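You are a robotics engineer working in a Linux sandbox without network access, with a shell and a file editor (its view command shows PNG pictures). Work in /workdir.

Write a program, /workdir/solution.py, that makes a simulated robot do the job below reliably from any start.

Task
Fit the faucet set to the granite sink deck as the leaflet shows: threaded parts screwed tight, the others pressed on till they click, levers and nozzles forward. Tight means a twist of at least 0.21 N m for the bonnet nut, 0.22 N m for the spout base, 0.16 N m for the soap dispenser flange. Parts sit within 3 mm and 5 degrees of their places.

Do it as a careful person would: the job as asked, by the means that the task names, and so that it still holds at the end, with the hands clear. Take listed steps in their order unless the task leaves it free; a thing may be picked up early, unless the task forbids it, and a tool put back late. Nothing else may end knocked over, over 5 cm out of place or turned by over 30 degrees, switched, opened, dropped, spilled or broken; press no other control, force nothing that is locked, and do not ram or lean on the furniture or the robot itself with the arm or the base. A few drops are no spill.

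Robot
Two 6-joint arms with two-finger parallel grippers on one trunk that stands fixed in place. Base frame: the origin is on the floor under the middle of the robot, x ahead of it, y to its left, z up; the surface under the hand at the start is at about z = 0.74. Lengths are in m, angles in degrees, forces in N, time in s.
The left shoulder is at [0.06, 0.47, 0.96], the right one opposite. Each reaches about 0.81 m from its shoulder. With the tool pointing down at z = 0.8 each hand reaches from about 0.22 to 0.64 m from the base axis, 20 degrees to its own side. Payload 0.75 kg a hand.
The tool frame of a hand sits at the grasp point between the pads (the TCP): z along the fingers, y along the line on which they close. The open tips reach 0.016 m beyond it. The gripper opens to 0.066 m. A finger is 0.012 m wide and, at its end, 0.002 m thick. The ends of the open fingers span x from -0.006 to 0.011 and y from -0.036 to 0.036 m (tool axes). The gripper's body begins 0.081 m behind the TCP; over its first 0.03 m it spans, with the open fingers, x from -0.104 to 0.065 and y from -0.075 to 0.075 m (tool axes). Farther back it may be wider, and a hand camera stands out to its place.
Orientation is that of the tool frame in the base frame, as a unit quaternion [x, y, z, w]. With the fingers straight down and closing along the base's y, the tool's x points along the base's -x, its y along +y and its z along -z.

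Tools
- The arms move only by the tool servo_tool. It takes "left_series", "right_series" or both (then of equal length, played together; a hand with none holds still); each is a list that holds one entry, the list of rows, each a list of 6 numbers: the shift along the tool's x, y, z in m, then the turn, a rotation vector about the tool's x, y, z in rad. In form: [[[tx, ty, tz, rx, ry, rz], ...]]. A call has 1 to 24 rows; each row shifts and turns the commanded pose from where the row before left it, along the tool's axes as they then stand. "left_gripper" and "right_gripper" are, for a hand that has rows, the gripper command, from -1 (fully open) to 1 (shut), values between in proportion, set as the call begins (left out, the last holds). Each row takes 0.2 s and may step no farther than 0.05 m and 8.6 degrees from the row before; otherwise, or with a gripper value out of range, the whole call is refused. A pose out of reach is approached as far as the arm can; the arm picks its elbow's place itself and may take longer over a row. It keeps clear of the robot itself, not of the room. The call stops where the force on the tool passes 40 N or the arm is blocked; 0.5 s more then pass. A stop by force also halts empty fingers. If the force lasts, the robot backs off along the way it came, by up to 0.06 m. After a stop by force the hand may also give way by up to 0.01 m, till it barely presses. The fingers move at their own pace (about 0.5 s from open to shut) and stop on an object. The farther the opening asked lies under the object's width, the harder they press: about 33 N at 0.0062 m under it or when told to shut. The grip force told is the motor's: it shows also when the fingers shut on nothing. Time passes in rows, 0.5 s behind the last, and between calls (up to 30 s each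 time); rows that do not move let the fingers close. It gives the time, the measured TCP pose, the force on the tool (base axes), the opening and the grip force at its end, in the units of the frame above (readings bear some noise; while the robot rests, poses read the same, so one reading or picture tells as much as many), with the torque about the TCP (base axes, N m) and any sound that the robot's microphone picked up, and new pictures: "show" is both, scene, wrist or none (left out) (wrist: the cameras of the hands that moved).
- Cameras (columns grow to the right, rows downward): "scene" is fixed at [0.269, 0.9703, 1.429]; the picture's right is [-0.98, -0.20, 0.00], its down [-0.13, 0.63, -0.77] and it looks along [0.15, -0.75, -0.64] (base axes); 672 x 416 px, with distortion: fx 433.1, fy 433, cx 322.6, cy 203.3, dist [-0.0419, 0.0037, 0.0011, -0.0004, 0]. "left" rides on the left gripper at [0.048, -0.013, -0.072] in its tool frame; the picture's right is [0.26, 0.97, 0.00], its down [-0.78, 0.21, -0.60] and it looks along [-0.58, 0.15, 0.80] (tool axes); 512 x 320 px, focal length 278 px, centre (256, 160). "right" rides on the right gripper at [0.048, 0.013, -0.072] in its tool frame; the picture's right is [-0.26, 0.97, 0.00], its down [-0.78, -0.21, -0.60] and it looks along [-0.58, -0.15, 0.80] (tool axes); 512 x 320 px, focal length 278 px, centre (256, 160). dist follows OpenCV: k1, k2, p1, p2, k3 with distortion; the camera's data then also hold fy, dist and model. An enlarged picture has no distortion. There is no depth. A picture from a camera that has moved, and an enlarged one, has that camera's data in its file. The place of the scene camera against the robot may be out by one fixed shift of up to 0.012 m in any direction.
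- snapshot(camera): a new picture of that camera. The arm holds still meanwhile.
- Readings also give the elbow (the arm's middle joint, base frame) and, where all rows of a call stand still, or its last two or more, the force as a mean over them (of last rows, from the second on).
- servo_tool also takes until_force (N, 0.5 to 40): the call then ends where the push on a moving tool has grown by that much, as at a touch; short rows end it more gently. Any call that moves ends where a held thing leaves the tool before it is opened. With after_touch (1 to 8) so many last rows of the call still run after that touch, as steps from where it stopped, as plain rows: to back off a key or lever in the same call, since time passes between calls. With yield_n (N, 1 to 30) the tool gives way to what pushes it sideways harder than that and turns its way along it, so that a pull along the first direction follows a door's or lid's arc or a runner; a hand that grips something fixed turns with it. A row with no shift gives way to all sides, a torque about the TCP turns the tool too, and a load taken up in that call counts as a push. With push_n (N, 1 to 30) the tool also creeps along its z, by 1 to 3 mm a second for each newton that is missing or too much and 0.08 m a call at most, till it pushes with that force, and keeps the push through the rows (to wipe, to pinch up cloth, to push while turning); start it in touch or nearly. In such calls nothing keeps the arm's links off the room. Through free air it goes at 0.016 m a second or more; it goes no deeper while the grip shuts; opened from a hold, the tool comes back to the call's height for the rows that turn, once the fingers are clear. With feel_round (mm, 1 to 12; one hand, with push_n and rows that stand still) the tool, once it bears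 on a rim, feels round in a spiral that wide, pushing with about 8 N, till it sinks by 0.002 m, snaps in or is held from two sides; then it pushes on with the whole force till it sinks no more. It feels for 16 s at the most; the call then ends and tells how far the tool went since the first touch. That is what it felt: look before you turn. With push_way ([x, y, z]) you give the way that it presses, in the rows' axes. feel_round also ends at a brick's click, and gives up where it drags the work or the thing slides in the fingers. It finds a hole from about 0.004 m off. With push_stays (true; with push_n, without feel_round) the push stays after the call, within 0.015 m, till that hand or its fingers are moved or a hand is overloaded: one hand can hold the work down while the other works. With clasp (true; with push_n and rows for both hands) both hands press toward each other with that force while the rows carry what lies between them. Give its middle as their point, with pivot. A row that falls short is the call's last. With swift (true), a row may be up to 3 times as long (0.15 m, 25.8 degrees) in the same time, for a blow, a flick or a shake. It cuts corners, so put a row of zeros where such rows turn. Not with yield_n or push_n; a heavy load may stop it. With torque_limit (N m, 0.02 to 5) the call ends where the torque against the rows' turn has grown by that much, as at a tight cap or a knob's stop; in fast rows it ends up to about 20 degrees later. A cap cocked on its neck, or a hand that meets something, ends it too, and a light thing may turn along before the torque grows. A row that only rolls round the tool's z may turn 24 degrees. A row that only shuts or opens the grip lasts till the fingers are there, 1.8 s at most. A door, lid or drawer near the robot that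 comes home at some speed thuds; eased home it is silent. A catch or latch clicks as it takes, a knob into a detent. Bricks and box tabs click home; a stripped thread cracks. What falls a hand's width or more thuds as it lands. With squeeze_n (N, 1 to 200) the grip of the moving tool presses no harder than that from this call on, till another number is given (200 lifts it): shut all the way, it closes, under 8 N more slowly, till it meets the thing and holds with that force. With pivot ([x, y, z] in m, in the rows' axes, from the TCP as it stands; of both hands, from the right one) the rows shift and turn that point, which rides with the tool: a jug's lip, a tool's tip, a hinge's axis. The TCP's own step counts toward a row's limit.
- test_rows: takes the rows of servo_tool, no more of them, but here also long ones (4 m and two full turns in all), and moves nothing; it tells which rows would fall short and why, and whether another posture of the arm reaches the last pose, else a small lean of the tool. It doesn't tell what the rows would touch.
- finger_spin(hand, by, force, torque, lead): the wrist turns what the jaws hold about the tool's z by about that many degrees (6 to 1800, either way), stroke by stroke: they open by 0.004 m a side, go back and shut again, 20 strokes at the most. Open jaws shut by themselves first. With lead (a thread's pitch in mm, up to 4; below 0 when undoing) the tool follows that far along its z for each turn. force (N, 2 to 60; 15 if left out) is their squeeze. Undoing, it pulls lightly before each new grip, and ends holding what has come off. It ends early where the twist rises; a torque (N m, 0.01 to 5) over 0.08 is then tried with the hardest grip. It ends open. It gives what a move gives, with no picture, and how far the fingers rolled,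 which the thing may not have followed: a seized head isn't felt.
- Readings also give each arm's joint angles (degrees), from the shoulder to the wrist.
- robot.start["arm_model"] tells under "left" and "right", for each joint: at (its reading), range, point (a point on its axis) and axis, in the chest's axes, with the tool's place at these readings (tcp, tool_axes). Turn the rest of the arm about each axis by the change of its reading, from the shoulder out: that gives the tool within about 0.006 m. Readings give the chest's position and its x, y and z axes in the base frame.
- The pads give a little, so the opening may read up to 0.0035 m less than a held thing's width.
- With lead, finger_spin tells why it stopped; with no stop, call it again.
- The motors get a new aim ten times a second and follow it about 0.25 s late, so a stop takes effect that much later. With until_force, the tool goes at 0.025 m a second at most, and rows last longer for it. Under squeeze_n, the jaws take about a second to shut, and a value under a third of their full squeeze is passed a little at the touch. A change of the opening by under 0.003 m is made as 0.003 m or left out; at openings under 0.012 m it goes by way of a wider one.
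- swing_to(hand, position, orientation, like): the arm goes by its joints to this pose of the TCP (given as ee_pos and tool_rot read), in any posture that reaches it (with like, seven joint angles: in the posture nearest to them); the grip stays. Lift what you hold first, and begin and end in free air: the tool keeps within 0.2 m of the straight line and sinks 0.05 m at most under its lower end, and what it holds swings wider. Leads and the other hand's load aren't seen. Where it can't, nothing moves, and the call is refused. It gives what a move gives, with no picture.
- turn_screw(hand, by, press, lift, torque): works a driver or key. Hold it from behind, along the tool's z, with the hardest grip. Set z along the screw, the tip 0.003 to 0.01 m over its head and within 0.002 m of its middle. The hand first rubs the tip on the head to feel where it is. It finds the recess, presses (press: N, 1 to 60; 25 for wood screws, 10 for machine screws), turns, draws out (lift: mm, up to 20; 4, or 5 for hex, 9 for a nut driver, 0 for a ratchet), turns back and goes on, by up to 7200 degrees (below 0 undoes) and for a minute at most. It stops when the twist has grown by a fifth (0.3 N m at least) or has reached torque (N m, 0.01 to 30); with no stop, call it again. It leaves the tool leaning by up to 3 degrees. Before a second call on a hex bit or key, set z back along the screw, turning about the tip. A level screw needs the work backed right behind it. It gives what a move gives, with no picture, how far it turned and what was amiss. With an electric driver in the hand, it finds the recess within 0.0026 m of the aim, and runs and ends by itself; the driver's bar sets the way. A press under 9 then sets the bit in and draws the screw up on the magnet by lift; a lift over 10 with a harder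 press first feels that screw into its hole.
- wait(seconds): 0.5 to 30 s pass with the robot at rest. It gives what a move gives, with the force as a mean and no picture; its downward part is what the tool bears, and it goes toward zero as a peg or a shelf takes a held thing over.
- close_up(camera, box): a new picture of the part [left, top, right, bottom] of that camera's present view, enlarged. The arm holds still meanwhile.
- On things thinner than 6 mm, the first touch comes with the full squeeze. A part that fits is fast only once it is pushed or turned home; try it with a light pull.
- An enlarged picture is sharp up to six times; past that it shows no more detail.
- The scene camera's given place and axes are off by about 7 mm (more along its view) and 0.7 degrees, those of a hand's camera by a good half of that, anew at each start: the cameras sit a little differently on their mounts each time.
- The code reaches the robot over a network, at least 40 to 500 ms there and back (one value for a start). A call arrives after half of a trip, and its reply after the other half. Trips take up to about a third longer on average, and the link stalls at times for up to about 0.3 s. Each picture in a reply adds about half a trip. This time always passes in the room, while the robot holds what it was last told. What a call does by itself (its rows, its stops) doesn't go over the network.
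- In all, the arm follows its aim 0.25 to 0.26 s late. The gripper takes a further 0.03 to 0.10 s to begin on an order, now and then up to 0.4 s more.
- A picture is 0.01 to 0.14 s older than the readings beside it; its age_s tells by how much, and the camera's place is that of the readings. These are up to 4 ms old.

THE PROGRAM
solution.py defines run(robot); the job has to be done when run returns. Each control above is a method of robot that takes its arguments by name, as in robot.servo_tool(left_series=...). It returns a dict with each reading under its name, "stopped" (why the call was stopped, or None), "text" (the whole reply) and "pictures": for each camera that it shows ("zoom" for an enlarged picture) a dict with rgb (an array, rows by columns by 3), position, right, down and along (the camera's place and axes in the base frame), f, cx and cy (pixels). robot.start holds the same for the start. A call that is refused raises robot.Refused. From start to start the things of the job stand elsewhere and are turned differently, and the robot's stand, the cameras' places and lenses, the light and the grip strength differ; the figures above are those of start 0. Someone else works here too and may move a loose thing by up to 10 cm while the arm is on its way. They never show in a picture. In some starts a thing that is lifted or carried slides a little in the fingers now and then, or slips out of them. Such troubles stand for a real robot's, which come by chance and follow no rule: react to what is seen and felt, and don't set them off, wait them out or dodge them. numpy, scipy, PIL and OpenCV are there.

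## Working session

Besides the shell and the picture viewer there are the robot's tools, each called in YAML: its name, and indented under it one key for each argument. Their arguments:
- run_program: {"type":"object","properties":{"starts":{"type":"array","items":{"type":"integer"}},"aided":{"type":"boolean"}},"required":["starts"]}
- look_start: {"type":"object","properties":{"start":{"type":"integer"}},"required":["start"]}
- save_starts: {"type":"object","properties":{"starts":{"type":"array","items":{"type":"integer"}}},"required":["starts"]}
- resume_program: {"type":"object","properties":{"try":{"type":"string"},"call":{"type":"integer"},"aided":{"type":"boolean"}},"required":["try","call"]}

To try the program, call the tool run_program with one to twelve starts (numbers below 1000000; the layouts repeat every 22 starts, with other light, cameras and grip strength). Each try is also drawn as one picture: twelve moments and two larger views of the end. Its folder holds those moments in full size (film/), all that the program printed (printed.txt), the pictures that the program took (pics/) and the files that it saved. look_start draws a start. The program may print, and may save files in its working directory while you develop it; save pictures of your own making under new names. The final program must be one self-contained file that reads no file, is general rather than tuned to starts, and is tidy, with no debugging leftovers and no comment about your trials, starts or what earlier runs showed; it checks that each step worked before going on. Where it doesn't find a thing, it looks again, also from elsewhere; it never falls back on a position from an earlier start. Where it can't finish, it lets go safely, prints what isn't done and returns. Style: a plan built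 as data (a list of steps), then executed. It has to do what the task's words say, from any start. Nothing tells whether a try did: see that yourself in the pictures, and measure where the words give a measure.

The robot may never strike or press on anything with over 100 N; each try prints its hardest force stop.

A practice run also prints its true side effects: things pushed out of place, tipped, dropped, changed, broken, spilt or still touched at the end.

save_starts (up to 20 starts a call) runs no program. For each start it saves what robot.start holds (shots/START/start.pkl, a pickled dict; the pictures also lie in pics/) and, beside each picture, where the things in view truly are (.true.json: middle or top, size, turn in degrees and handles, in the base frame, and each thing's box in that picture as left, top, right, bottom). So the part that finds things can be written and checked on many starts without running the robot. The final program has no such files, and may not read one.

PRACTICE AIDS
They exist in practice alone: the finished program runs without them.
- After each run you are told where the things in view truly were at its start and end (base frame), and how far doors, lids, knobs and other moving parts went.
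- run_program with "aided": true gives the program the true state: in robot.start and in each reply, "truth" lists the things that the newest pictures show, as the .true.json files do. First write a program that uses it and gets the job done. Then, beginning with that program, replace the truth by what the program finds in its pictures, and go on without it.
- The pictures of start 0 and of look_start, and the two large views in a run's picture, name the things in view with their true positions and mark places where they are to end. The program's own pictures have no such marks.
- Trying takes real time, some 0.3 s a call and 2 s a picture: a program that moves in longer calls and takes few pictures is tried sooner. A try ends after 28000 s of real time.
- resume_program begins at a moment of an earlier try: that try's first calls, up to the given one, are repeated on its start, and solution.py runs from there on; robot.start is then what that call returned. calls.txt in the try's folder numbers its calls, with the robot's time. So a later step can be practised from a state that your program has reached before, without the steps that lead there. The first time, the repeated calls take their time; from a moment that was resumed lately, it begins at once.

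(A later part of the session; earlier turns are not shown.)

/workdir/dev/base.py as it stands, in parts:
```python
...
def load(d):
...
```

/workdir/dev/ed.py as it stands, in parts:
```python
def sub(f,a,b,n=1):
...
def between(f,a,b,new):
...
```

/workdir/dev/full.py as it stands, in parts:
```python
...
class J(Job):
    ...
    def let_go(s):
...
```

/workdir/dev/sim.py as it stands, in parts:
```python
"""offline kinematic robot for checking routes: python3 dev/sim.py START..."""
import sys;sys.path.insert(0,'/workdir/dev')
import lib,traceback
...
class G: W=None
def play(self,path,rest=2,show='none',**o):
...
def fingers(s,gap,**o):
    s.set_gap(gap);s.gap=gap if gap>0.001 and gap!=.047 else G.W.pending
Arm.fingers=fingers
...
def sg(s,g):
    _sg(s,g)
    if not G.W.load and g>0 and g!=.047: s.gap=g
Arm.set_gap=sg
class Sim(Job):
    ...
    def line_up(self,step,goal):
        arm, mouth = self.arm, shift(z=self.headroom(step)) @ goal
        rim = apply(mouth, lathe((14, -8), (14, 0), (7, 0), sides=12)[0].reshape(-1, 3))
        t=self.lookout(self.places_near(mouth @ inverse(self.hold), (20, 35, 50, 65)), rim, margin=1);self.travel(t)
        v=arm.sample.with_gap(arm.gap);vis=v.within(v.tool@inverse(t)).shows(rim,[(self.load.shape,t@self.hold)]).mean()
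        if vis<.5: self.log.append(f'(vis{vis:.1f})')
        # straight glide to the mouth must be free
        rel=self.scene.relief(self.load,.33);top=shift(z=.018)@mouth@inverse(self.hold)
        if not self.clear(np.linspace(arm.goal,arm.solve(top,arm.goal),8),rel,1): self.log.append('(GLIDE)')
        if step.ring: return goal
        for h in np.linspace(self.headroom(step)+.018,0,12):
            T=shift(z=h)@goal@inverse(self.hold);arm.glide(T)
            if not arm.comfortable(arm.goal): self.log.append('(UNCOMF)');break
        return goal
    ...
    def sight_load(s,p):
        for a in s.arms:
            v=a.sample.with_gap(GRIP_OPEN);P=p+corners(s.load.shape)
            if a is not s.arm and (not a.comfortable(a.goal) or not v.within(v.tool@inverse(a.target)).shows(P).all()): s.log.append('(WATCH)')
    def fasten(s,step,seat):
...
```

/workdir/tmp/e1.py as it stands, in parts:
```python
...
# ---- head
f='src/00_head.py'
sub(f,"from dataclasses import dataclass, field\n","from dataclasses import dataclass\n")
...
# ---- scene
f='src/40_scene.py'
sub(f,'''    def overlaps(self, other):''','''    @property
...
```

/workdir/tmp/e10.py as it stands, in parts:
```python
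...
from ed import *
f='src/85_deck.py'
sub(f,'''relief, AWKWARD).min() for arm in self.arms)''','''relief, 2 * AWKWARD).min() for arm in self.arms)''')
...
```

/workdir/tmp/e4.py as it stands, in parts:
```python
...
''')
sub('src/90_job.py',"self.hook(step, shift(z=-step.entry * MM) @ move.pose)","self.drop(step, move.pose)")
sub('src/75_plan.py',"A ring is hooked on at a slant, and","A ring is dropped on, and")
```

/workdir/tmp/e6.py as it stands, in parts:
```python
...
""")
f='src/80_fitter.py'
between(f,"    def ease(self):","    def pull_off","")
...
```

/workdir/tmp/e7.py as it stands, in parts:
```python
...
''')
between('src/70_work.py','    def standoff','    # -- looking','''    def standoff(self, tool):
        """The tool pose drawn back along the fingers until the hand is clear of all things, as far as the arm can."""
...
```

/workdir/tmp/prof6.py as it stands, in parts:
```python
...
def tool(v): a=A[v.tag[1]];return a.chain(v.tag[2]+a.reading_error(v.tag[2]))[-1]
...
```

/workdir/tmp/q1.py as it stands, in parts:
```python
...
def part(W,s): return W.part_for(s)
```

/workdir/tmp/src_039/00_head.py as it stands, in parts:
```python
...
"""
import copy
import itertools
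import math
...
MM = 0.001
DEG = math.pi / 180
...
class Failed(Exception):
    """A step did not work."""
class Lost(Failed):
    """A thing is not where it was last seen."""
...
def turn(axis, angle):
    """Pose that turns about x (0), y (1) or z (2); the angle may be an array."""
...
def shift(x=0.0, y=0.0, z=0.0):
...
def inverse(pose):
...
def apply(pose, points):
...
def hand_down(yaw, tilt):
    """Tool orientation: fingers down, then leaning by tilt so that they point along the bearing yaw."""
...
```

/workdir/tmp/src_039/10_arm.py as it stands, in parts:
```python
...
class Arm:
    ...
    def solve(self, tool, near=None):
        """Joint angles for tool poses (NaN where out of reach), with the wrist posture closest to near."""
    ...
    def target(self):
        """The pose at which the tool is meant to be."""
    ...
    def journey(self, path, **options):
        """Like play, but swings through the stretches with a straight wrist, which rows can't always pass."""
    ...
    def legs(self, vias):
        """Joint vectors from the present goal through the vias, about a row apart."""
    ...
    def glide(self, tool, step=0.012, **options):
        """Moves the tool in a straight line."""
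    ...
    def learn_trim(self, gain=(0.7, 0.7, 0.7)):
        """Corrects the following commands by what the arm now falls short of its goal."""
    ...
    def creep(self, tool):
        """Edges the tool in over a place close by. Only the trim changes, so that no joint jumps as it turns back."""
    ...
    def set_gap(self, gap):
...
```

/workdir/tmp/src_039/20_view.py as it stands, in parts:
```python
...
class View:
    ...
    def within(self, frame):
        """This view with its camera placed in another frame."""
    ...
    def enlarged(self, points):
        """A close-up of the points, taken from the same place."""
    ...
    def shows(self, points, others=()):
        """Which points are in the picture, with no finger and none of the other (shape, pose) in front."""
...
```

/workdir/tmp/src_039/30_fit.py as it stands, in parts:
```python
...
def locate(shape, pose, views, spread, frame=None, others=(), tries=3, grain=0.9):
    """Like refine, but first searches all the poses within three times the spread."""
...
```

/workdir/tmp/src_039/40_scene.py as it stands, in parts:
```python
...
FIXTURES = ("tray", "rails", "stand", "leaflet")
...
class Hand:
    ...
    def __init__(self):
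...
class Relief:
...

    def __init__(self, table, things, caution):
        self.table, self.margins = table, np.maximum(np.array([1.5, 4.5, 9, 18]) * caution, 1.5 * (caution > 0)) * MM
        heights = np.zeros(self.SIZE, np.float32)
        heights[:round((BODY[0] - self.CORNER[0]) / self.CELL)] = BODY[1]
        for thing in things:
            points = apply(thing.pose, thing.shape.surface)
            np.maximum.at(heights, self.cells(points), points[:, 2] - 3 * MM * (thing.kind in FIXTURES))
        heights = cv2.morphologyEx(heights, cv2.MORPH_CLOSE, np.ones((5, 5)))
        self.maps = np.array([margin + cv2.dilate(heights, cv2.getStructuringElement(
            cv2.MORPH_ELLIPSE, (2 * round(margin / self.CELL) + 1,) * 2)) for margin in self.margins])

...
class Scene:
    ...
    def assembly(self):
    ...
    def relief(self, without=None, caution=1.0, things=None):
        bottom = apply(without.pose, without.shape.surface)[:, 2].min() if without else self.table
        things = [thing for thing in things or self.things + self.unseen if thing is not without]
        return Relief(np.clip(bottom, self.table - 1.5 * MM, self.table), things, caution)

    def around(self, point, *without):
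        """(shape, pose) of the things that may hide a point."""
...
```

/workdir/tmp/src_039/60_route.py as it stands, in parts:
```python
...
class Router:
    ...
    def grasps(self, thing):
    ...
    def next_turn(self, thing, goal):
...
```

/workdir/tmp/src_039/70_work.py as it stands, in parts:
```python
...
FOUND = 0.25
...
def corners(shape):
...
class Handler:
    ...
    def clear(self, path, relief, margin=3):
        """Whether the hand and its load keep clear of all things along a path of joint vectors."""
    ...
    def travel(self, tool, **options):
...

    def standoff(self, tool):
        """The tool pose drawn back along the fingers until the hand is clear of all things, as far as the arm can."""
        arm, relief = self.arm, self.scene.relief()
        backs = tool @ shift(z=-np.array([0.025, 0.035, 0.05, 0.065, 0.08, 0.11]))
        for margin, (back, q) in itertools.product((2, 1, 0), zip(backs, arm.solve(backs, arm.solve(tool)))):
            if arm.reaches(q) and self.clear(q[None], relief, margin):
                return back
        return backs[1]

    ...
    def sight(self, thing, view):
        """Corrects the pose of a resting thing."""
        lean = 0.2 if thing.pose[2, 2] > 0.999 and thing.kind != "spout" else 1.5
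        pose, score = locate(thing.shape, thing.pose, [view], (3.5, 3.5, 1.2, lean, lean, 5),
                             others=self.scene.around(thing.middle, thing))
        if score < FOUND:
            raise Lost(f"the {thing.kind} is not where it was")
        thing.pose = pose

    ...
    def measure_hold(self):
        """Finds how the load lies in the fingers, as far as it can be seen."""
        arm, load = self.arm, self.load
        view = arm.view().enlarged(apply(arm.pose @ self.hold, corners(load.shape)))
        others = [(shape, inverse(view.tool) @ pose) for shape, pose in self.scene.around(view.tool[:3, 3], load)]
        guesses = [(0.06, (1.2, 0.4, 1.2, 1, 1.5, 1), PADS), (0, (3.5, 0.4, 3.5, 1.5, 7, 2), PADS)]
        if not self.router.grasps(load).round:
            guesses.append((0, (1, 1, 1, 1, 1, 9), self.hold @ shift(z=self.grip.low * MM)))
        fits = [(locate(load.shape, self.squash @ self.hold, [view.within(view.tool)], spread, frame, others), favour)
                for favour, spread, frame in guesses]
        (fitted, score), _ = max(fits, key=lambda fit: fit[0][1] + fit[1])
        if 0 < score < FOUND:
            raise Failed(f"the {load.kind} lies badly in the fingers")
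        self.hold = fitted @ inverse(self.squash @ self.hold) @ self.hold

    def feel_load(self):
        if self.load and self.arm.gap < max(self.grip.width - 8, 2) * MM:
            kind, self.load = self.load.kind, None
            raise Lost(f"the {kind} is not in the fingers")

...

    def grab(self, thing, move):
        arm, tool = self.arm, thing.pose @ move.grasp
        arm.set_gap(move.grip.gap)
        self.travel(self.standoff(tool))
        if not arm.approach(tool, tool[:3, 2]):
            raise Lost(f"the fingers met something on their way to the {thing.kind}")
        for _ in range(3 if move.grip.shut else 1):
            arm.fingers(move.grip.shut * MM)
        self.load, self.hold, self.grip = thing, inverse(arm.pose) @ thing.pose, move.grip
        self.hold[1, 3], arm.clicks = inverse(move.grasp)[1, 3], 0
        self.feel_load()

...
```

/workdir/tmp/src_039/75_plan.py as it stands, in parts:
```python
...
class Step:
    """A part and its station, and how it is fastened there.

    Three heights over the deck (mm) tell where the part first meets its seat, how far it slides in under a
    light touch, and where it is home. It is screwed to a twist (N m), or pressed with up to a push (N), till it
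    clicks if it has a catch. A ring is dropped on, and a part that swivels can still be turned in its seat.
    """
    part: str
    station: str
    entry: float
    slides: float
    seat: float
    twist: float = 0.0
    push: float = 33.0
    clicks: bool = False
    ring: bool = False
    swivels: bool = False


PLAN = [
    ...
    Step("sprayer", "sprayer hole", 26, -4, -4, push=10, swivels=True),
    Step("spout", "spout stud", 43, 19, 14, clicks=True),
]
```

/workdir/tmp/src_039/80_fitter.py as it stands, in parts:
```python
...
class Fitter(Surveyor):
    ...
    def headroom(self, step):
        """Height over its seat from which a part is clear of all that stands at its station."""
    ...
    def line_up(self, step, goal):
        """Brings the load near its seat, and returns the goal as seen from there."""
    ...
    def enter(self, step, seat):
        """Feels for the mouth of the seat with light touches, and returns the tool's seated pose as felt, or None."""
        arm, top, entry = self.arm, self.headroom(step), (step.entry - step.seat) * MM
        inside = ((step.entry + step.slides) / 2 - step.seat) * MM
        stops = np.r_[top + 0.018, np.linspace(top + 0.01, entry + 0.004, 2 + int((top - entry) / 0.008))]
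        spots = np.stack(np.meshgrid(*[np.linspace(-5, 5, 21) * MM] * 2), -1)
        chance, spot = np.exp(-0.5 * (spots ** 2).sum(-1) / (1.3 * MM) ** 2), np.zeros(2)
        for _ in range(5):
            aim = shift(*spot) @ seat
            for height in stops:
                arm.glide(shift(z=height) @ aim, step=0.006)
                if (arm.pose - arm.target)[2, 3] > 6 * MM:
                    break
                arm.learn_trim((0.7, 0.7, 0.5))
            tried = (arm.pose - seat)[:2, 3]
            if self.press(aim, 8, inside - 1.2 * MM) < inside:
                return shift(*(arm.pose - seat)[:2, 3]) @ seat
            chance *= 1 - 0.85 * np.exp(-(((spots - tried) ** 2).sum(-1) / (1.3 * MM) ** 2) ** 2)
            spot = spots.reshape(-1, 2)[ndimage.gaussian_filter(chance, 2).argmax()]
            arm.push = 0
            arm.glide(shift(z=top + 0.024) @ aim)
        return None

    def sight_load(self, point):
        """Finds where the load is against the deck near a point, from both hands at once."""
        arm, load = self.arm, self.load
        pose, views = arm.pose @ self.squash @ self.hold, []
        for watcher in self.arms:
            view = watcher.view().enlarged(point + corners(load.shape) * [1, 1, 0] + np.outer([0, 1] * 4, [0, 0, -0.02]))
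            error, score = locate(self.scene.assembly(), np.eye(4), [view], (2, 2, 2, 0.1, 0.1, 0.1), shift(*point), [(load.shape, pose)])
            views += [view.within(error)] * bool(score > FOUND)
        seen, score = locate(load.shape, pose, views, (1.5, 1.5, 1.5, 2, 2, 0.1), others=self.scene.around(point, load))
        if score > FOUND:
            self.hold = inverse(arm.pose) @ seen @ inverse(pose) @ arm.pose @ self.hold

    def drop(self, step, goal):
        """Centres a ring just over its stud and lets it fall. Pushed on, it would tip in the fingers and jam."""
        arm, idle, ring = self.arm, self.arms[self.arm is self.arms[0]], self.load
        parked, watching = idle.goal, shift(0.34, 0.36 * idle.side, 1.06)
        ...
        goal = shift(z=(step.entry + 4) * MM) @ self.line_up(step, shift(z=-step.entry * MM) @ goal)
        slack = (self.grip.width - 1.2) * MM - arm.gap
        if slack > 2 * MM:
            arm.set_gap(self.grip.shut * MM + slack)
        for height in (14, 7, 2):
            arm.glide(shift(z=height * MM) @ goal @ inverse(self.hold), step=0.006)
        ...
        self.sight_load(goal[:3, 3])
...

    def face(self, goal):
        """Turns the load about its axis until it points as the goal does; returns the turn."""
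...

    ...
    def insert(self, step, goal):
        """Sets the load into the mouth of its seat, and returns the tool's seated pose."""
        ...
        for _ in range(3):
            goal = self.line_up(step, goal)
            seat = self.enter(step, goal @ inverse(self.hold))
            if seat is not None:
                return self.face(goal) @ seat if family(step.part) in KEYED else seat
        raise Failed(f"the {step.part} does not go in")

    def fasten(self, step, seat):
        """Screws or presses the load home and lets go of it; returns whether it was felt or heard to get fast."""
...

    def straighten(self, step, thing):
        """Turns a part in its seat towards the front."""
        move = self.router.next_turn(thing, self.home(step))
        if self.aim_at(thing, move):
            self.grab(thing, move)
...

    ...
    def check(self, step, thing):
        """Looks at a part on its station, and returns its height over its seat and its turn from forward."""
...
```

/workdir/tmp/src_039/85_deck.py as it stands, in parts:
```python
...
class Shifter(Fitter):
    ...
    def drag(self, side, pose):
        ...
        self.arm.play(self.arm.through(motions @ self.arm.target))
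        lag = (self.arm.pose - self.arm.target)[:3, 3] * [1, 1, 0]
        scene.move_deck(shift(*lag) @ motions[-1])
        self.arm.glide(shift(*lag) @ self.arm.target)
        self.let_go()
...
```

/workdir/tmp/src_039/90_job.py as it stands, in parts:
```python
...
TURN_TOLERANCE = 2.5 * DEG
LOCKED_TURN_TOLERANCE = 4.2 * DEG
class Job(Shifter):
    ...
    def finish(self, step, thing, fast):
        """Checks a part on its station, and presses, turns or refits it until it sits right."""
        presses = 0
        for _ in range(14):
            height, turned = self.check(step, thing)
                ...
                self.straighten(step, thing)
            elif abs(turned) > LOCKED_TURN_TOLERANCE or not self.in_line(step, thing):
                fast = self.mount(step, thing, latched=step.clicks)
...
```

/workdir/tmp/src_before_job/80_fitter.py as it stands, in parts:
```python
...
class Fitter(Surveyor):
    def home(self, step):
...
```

```bash
cd /workdir; cat > tmp/e11.py <<'EOF'
import sys;sys.path.insert(0,'/workdir/dev')
from ed import *
f='src/80_fitter.py'
sub(f,'''        slack = (self.grip.width - 1.2) * MM - arm.gap
        if slack > 2 * MM:
            arm.set_gap(self.grip.shut * MM + slack)
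''','')
sub(f,'''        if score > FOUND:
            self.hold = inverse(arm.pose) @ seen''','''        if views and score < FOUND:
            self.doubt_load()
        if score > FOUND:
            self.hold = inverse(arm.pose) @ seen''')
sub(f,'''        if score < FOUND:
            raise Lost(f"the {step.part} is not on its station")
''','''        if score < FOUND * (1 + step.ring) or (pose - expected)[2, 3] < -4 * MM:
            raise Lost(f"the {step.part} is not on its station")
''')
sub(f,'''        for _ in range(5):
            aim = shift(*spot) @ seat
            for height in stops:
                arm.glide(shift(z=height) @ aim, step=0.006)
                if (arm.pose - arm.target)[2, 3] > 6 * MM:
                    break
''','''        self.reach(shift(z=stops[0]) @ seat)
        for _ in range(5):
            aim, arm.trim = shift(*spot) @ seat, arm.trim * [1, 1, 0]
            for height in stops:
                arm.glide(shift(z=height) @ aim, step=0.006)
                if height < stops[0] and (arm.pose - arm.target)[2, 3] > 6 * MM:
                    break
''')
sub(f,'''    def straighten(self, step, thing):
        """Turns a part in its seat towards the front."""
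        move = self.router.next_turn(thing, self.home(step))
''','''    def straighten(self, step, thing, beyond):
        """Turns a part in its seat towards the front, and beyond by an angle that the fingers' give takes up."""
        move = self.router.next_turn(thing, self.home(step) @ turn(2, beyond))
''')
f='src/70_work.py'
sub(f,'''    def standoff(self''','''    def reach(self, tool):
        """Goes up and round to a tool pose nearby if something stands in the straight way to it."""
        arm = self.arm
        if not self.clear(np.linspace(arm.goal, arm.solve(tool, arm.goal), 12), self.scene.relief(self.load), 1):
            self.travel(tool)

    def standoff(self''')
sub(f,'''        if 0 < score < FOUND:
            raise Failed(f"the {load.kind} lies badly in the fingers")
''','''        if 0 < score < FOUND:
            self.doubt_load()
''')
sub(f,'''    def feel_load(self):
        if self.load and self.arm.gap < max(self.grip.width - 8, 2) * MM:
''','''    def doubt_load(self):
        """Gives up on a load that is not seen where it should be. A soft one is first squeezed, to feel if it is there at all."""
        if self.grip.shut:
            self.arm.fingers((self.grip.shut - 8) * MM)
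            self.feel_load(self.arm.reply[self.arm.name + "_grip_force"] < 2)
        raise Failed(f"the {self.load.kind} lies badly in the fingers")

    def feel_load(self, gone=False):
        if self.load and (gone or self.arm.gap < max(self.grip.width * (0.6 if self.grip.shut else 1) - 8, 2) * MM):
''')
sub(f,'''        for _ in range(3 if move.grip.shut else 1):
            arm.fingers(move.grip.shut * MM)
''','''        if move.grip.shut:
            self.pinch(move.grip)
        else:
            arm.fingers(0)
''')
sub(f,'''    def grab(self''','''    def pinch(self, grip):
        """Closes on a soft part in small steps, and anew if it has been squashed too far."""
        for _ in range(3):
            for gap in grip.shut + np.array([7, 3.5, 0]):
                self.arm.fingers(gap * MM)
            if self.arm.gap > (grip.shut + 0.2) * MM:
                break

    def grab(self''')
f='src/40_scene.py'
sub(f,'''    def __init__(self, table, things, caution):''','''    def __init__(self, table, things, caution, yielding=FIXTURES):''')
sub(f,'''(thing.kind in FIXTURES))
        heights = cv2''','''(thing.kind in yielding))
        heights = cv2''')
sub(f,'''        bottom = apply(without.pose, without.shape.surface)[:, 2].min() if without else self.table
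''','''        """The relief round a part. The fingertips may be aimed a little into what the gasket lies on, as it is so flat."""
        bottom = apply(without.pose, without.shape.surface)[:, 2].min() if without else self.table
        yielding = FIXTURES + ("deck",) * (without is not None and without.kind == "gasket")
''')
sub(f,'''self.table), things, caution)''','''self.table), things, caution, yielding)''')
f='src/90_job.py'
between(f,'        presses = 0\n','            elif abs(turned) > LOCKED','''        presses = nudges = 0
        for _ in range(14):
            height, turned = self.check(step, thing)
            if step.swivels and abs(turned) > min(TURN_TOLERANCE + nudges * DEG / 2, LOCKED_TURN_TOLERANCE):
                self.straighten(step, thing, -np.sign(turned) * min(1 + nudges, 4) * DEG)
                nudges += abs(turned) < 8 * DEG
''')
f='src/85_deck.py'
sub(f,'''        lag = (self.arm.pose''','''        self.arm.learn_trim((1, 1, 0))
        self.arm.play([self.arm.goal], rest=4)
        lag = (self.arm.pose''')
sub(f,'''        self.arm.glide(shift(*lag) @ self.arm.target)''','''        self.arm.trim = self.arm.trim * [0, 0, 1]
        self.arm.glide(shift(*lag) @ self.arm.target)''')
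sub('dev/sim.py','''    s.set_gap(gap);s.gap=gap if gap>0.001 and gap!=.047 else G.W.pending''','''    s.set_gap(gap);s.gap=gap if gap>0.001 and abs(gap-.047)>1e-6 else G.W.pending''')
sub('dev/sim.py','''g>0 and g!=.047''','''g>0 and abs(g-.047)>1e-6''')
sub('dev/sim.py','''        if not self.clear(np.linspace(arm.goal,arm.solve(top,arm.goal),8),rel,1): self.log.append('(GLIDE)')
        if step.ring: return goal
''','''        if step.ring: return goal
        q=arm.goal;self.reach(top)
        if arm.goal is not q: self.log.append('(round)')
''')
EOF
python3 tmp/e11.py; grep -n "fingers(self.grip.gap)\|def fingers" src/*.py; dev/simall.sh 0:16 9:18 4:18 13:19 10:19 2:19 7:19 12:19 19:19 1:19| cut -c1-300
```

```text
src/10_arm.py:260:    def fingers(self, gap, **options):
src/70_work.py:236:        arm.fingers(self.grip.gap)
src/80_fitter.py:173:            arm.fingers(self.grip.gap)
== 0 pump: r7> l4 (look0.6) 24s; sprayer: l10 l0 27s; spout: l4 (round) 8s; 113 calls 65 s
== 9 sprayer: l13> r10 r17 r15 r13 r11 r8 r6 43s; spout: l8 (round) 9s; 111 calls 52 s
== 4 sprayer: l13 l16 r8 l8 l3 32s; spout: l5 (round) 8s; 84 calls 41 s
== 13 spout: l5 (round) 8s; 28 calls 8 s
== 10 spout: l3 (round) 8s; 28 calls 8 s
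== 2 spout: l3 (round) 8s; 28 calls 8 s
== 7 spout: l7 (vis0.0) 8s; 27 calls 8 s
== 12 spout: l6 (vis0.0) 8s; 27 calls 8 s
== 19 spout: l7 (vis0.0) 8s; 27 calls 8 s
== 1 spout: l11 (vis0.0) 8s; 27 calls 8 s
```

```bash
cd /workdir; sed -n 1,95p src/20_view.py
```

```text
# ---------------------------------------------------------------- pictures and self-calibration

# Unknown errors of one arm and their likely size: joint offsets, sag under load, play, camera shift and turn.
ERROR_SPREAD = np.r_[np.array([3, 3, 3, 4, 4, 4]) * DEG, np.array([1e-3, 0.1, 0.1, 0.2, 0.2, 1e-3]) * DEG,
                     np.array([1e-3, 0.1, 1e-3, 0.1, 0.1, 0.1]) * DEG, [3 * MM] * 3, [0.5 * DEG] * 3]

# One finger as convex pieces in the tool frame, from levels of (z, least x, greatest x, thickness) in mm.
FINGER_LEVELS = [(16.5, -2, 8, 2), (0, -9, 12, 8), (-35, -23, 20, 19), (-47, -28, 27, 24), (-58, -27, 21, 26)]
FINGER = [np.array([(x, y, z) for z, low, high, thickness in pair for x in (low, high) for y in (0, thickness)]) * MM
          for pair in zip(FINGER_LEVELS, FINGER_LEVELS[1:])]


class View:
    """A picture from a hand camera, with the camera's true place."""

    def __init__(self, arm, picture):
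        self.arm, self.read, self.gap = arm, arm.read.copy(), arm.gap
        self.rgb = np.ascontiguousarray(picture["rgb"])
        self.focal = picture["f"]
        self.centre = np.array([picture["cx"], picture["cy"]]) - 0.5
        self.size = np.array(self.rgb.shape[1::-1])
        given = shift(*picture["position"])
        given[:3, :3] = Rotation.from_matrix(np.array([picture[k] for k in ("right", "down", "along")]).T).as_matrix()
        self.mount = inverse(arm.chain(self.read)[-1]) @ given
        self.locate()
        self.clear = self.free_of_fingers()

    def locate(self):
        """Places the camera by the arm's present calibration."""
        self.q = self.read + self.arm.reading_error(self.read)
        self.tool = self.arm.chain(self.q)[-1]
        self.pose = self.tool @ self.mount @ from_step(self.arm.errors[18:])
        self.eye = self.pose[:3, 3]

    def project(self, points):
        """Pixels and depths of points."""
        local = (points - self.eye) @ self.pose[:3, :3]
        depth = np.maximum(local[..., 2], 1e-3)
        return local[..., :2] / depth[..., None] * self.focal + self.centre, depth

    def rays(self, pixels):
        flat = (pixels - self.centre) / self.focal
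        return np.concatenate([flat, np.ones_like(flat[..., :1])], -1) @ self.pose[:3, :3].T

    def within(self, frame):
        """This view with its camera placed in another frame."""
        moved = copy.copy(self)
        moved.pose = inverse(frame) @ self.pose
        moved.eye = moved.pose[:3, 3]
        return moved

    def with_gap(self, gap):
        """This view with the fingers at another opening."""
        changed = copy.copy(self)
        changed.gap = gap
        changed.locate()
        changed.clear = changed.free_of_fingers()
        return changed

    def enlarged(self, points):
        """A close-up of the points, taken from the same place."""
        pixels = np.clip(self.project(points)[0], 0, self.size)
        half = np.maximum(np.ptp(pixels, axis=0) / self.size * 0.55 + 0.03, 1 / 12).max() * self.size
        if half[0] > 0.36 * self.size[0]:
            return self
        middle = np.clip((pixels.min(0) + pixels.max(0)) / 2, half, self.size - half)
        box = np.rint(np.r_[middle - half, middle + half]).astype(int).tolist()
        return View(self.arm, self.arm.robot.close_up(camera=self.arm.name, box=box)["pictures"]["zoom"])

    def free_of_fingers(self):
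        mask = np.ones(self.rgb.shape[:2], np.uint8)
        for side, piece in itertools.product((1, -1), FINGER):
            corners = (piece + [0, self.gap / 2, 0]) * [1, side, 1]
            pixels = np.clip(self.project(apply(self.tool, corners))[0], -2e4, 2e4)
            cv2.fillConvexPoly(mask, cv2.convexHull(pixels.astype(np.int32)), 0)
        return cv2.erode(mask, np.ones((1, int(self.focal / 25)), np.uint8), borderValue=1) & cv2.erode(
            mask, np.ones((int(self.focal / 25), 1), np.uint8), borderValue=1)

    def shows(self, points, others=()):
        """Which points are in the picture, with no finger and none of the other (shape, pose) in front."""
        pixels = np.rint(self.project(points)[0])
        seen = ((pixels >= 3) & (pixels < self.size - 3)).all(-1)
        seen[seen] = self.clear[tuple(pixels[seen].astype(int).T[::-1])]
        for shape, pose in others:
            if seen.any():
                local = inverse(pose)
                seen[seen] = ~shape.hides(apply(local, points[seen] + 2.5 * MM * unit(self.eye - points[seen])),
                                          apply(local, self.eye[None])[0])
        return seen

    def sensitivity(self):
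        """Shift and turn of the camera for a unit of each error of its arm (6 x errors)."""
        pivots, axes, _ = self.arm.axes(self.q)
        joints = np.vstack([np.cross(axes, self.eye - pivots).T, axes.T])
        loads = self.arm.loads(self.read)
```

```bash
cd /workdir; cat > tmp/e12.py <<'EOF'
import sys;sys.path.insert(0,'/workdir/dev')
from ed import *
f='src/80_fitter.py'
between(f,'    def sight_load','    def face','''    @contextlib.contextmanager
    def watching(self, goal):
        """Turns the camera of the idle hand on a place for a while."""
        idle = self.arms[self.arm is self.arms[0]]
        parked, post = idle.goal, shift(0.34, 0.36 * idle.side, 1.06)
        idle.journey(idle.legs([idle.solve(post @ hand_down(math.atan2(*(goal - post)[1::-1, 3]), 25 * DEG))]))
        try:
            yield
        finally:
            idle.journey(idle.legs([parked]))

    def sight_load(self, point):
        """Finds where the load is against the deck near a point, from both hands at once."""
        arm, load = self.arm, self.load
        pose, views = arm.pose @ self.squash @ self.hold, []
        for watcher in self.arms:
            view = watcher.view().enlarged(np.vstack([apply(pose, load.shape.sparse), point + np.array([[1, 1, -1], [-1, -1, -1]]) * 0.026]))
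            error, score = locate(self.scene.assembly(), np.eye(4), [view], (2, 2, 2, 0.1, 0.1, 0.1), shift(*point), [(load.shape, pose)])
            views += [view.within(error)] * bool(score > FOUND)
        spread = (1.5, 1.5, 1.5, 2, 2, 0.1 if self.router.grasps(load).round else 2.5)
        seen, score = locate(load.shape, pose, views, spread, others=self.scene.around(point, load))
        if views and score < FOUND:
            self.doubt_load()
        self.hold = inverse(arm.pose) @ seen @ inverse(pose) @ arm.pose @ self.hold

    def hover(self, goal, heights):
        """Brings the load down over a goal, with stops at which the aim is corrected."""
        self.reach(shift(z=heights[0]) @ goal @ inverse(self.hold))
        for height in heights:
            self.arm.glide(shift(z=height) @ goal @ inverse(self.hold), step=0.006)
            self.arm.learn_trim((0.6, 0.6, 0.5))

    def drop(self, step, goal):
        """Centres a ring just over its stud and lets it fall. Pushed on, it would tip in the fingers and jam."""
        arm, ring = self.arm, self.load
        with self.watching(goal):
            goal = shift(z=(step.entry + 4) * MM) @ self.line_up(step, shift(z=-step.entry * MM) @ goal)
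            self.hover(goal, [14 * MM, 7 * MM, 2 * MM])
            self.sight_load(goal[:3, 3])
            arm.creep(shift(*goal[:3, 3] - (arm.pose @ self.hold)[:3, 3]) @ arm.pose)
            self.let_go()
        ring.pose = self.home(step)
        return True

''')
sub(f,'''            goal = self.line_up(step, goal)
            seat''','''            goal = self.line_up(step, goal)
            if step.watched:
                mouth = shift(z=self.headroom(step)) @ goal
                self.hover(mouth, [20 * MM])
                with self.watching(mouth):
                    self.sight_load(mouth[:3, 3])
            seat''')
sub('src/00_head.py','import copy\n','import contextlib\nimport copy\n')
f='src/75_plan.py'
sub(f,'''A ring is dropped on, and a part that swivels can still be turned in its seat.
''','''A ring is dropped on, and a part that swivels can still be turned in its seat.
    A part whose foot the holding hand can't see is watched from the other hand.
''')
sub(f,'''    swivels: bool = False
''','''    swivels: bool = False
    watched: bool = False
''')
sub(f,'''43, 19, 14, clicks=True)''','''43, 19, 14, clicks=True, watched=True)''')
sub('dev/sim.py','''P=p+corners(s.load.shape)
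''','''P=apply(s.arm.target@s.hold,s.load.shape.sparse)
''')
sub('dev/sim.py',''').shows(P).all()): s.log.append('(WATCH)')''',''').shows(P).all()): s.log.append(f'(WATCH {v.within(v.tool@inverse(a.target)).shows(P).mean():.1f} {v.within(v.tool@inverse(a.target)).shows(P[P[:,2]<P[:,2].min()+.03],s.scene.around(p,s.load)).mean():.1f})')''')
sub('dev/sim.py','''        if step.ring: return goal
''','''        if step.ring or step.watched: return goal
''')
EOF
python3 tmp/e12.py; dev/simall.sh 0:19 9:19 4:19 13:19 10:19 2:19 7:19 12:19 19:19 1:19 3:19 5:19 6:19 8:19 11:19 14:19 | cut -c1-300
```

```text
== 0 spout: l4 9s; 19 calls 9 s
== 9 19 calls 7 s
== 4 19 calls 8 s
== 13 19 calls 7 s
== 10 spout: l3 8s; 19 calls 8 s
== 2 19 calls 8 s
== 7 spout: l7 (vis0.0) 7s; 18 calls 7 s
== 12 spout: l6 (vis0.0) 7s; 18 calls 7 s
== 19 spout: l7 (vis0.0) 8s; 18 calls 8 s
== 1 spout: l11 (vis0.0) 7s; 18 calls 7 s
== 3 19 calls 8 s
== 5 18 calls 8 s
== 6 18 calls 7 s
== 8 18 calls 8 s
== 11 18 calls 8 s
== 14 18 calls 7 s
```

```bash
cd /workdir && cat solution.py && ls && wc -l src/*.py && df -h /workdir | tail -1
```

```text
import sys; sys.path.insert(0,'/workdir/dev')
from full import *
import lib
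def run(robot):
    lib.ATTEMPTS=4;H.cap=3800
    whole(J(begin(robot),PLAN))
dev
pics
runs
shots
solution.py
src
start0
tmp
   103 src/00_head.py
   268 src/10_arm.py
   202 src/15_shapes.py
   187 src/20_view.py
   135 src/30_fit.py
   133 src/40_scene.py
   101 src/45_find.py
   168 src/50_grasp.py
   187 src/60_route.py
   255 src/70_work.py
   204 src/72_survey.py
    46 src/75_plan.py
   295 src/80_fitter.py
   108 src/85_deck.py
   109 src/90_job.py
  2501 total
/dev/vda        252G  6.9G   75G   9% /
```

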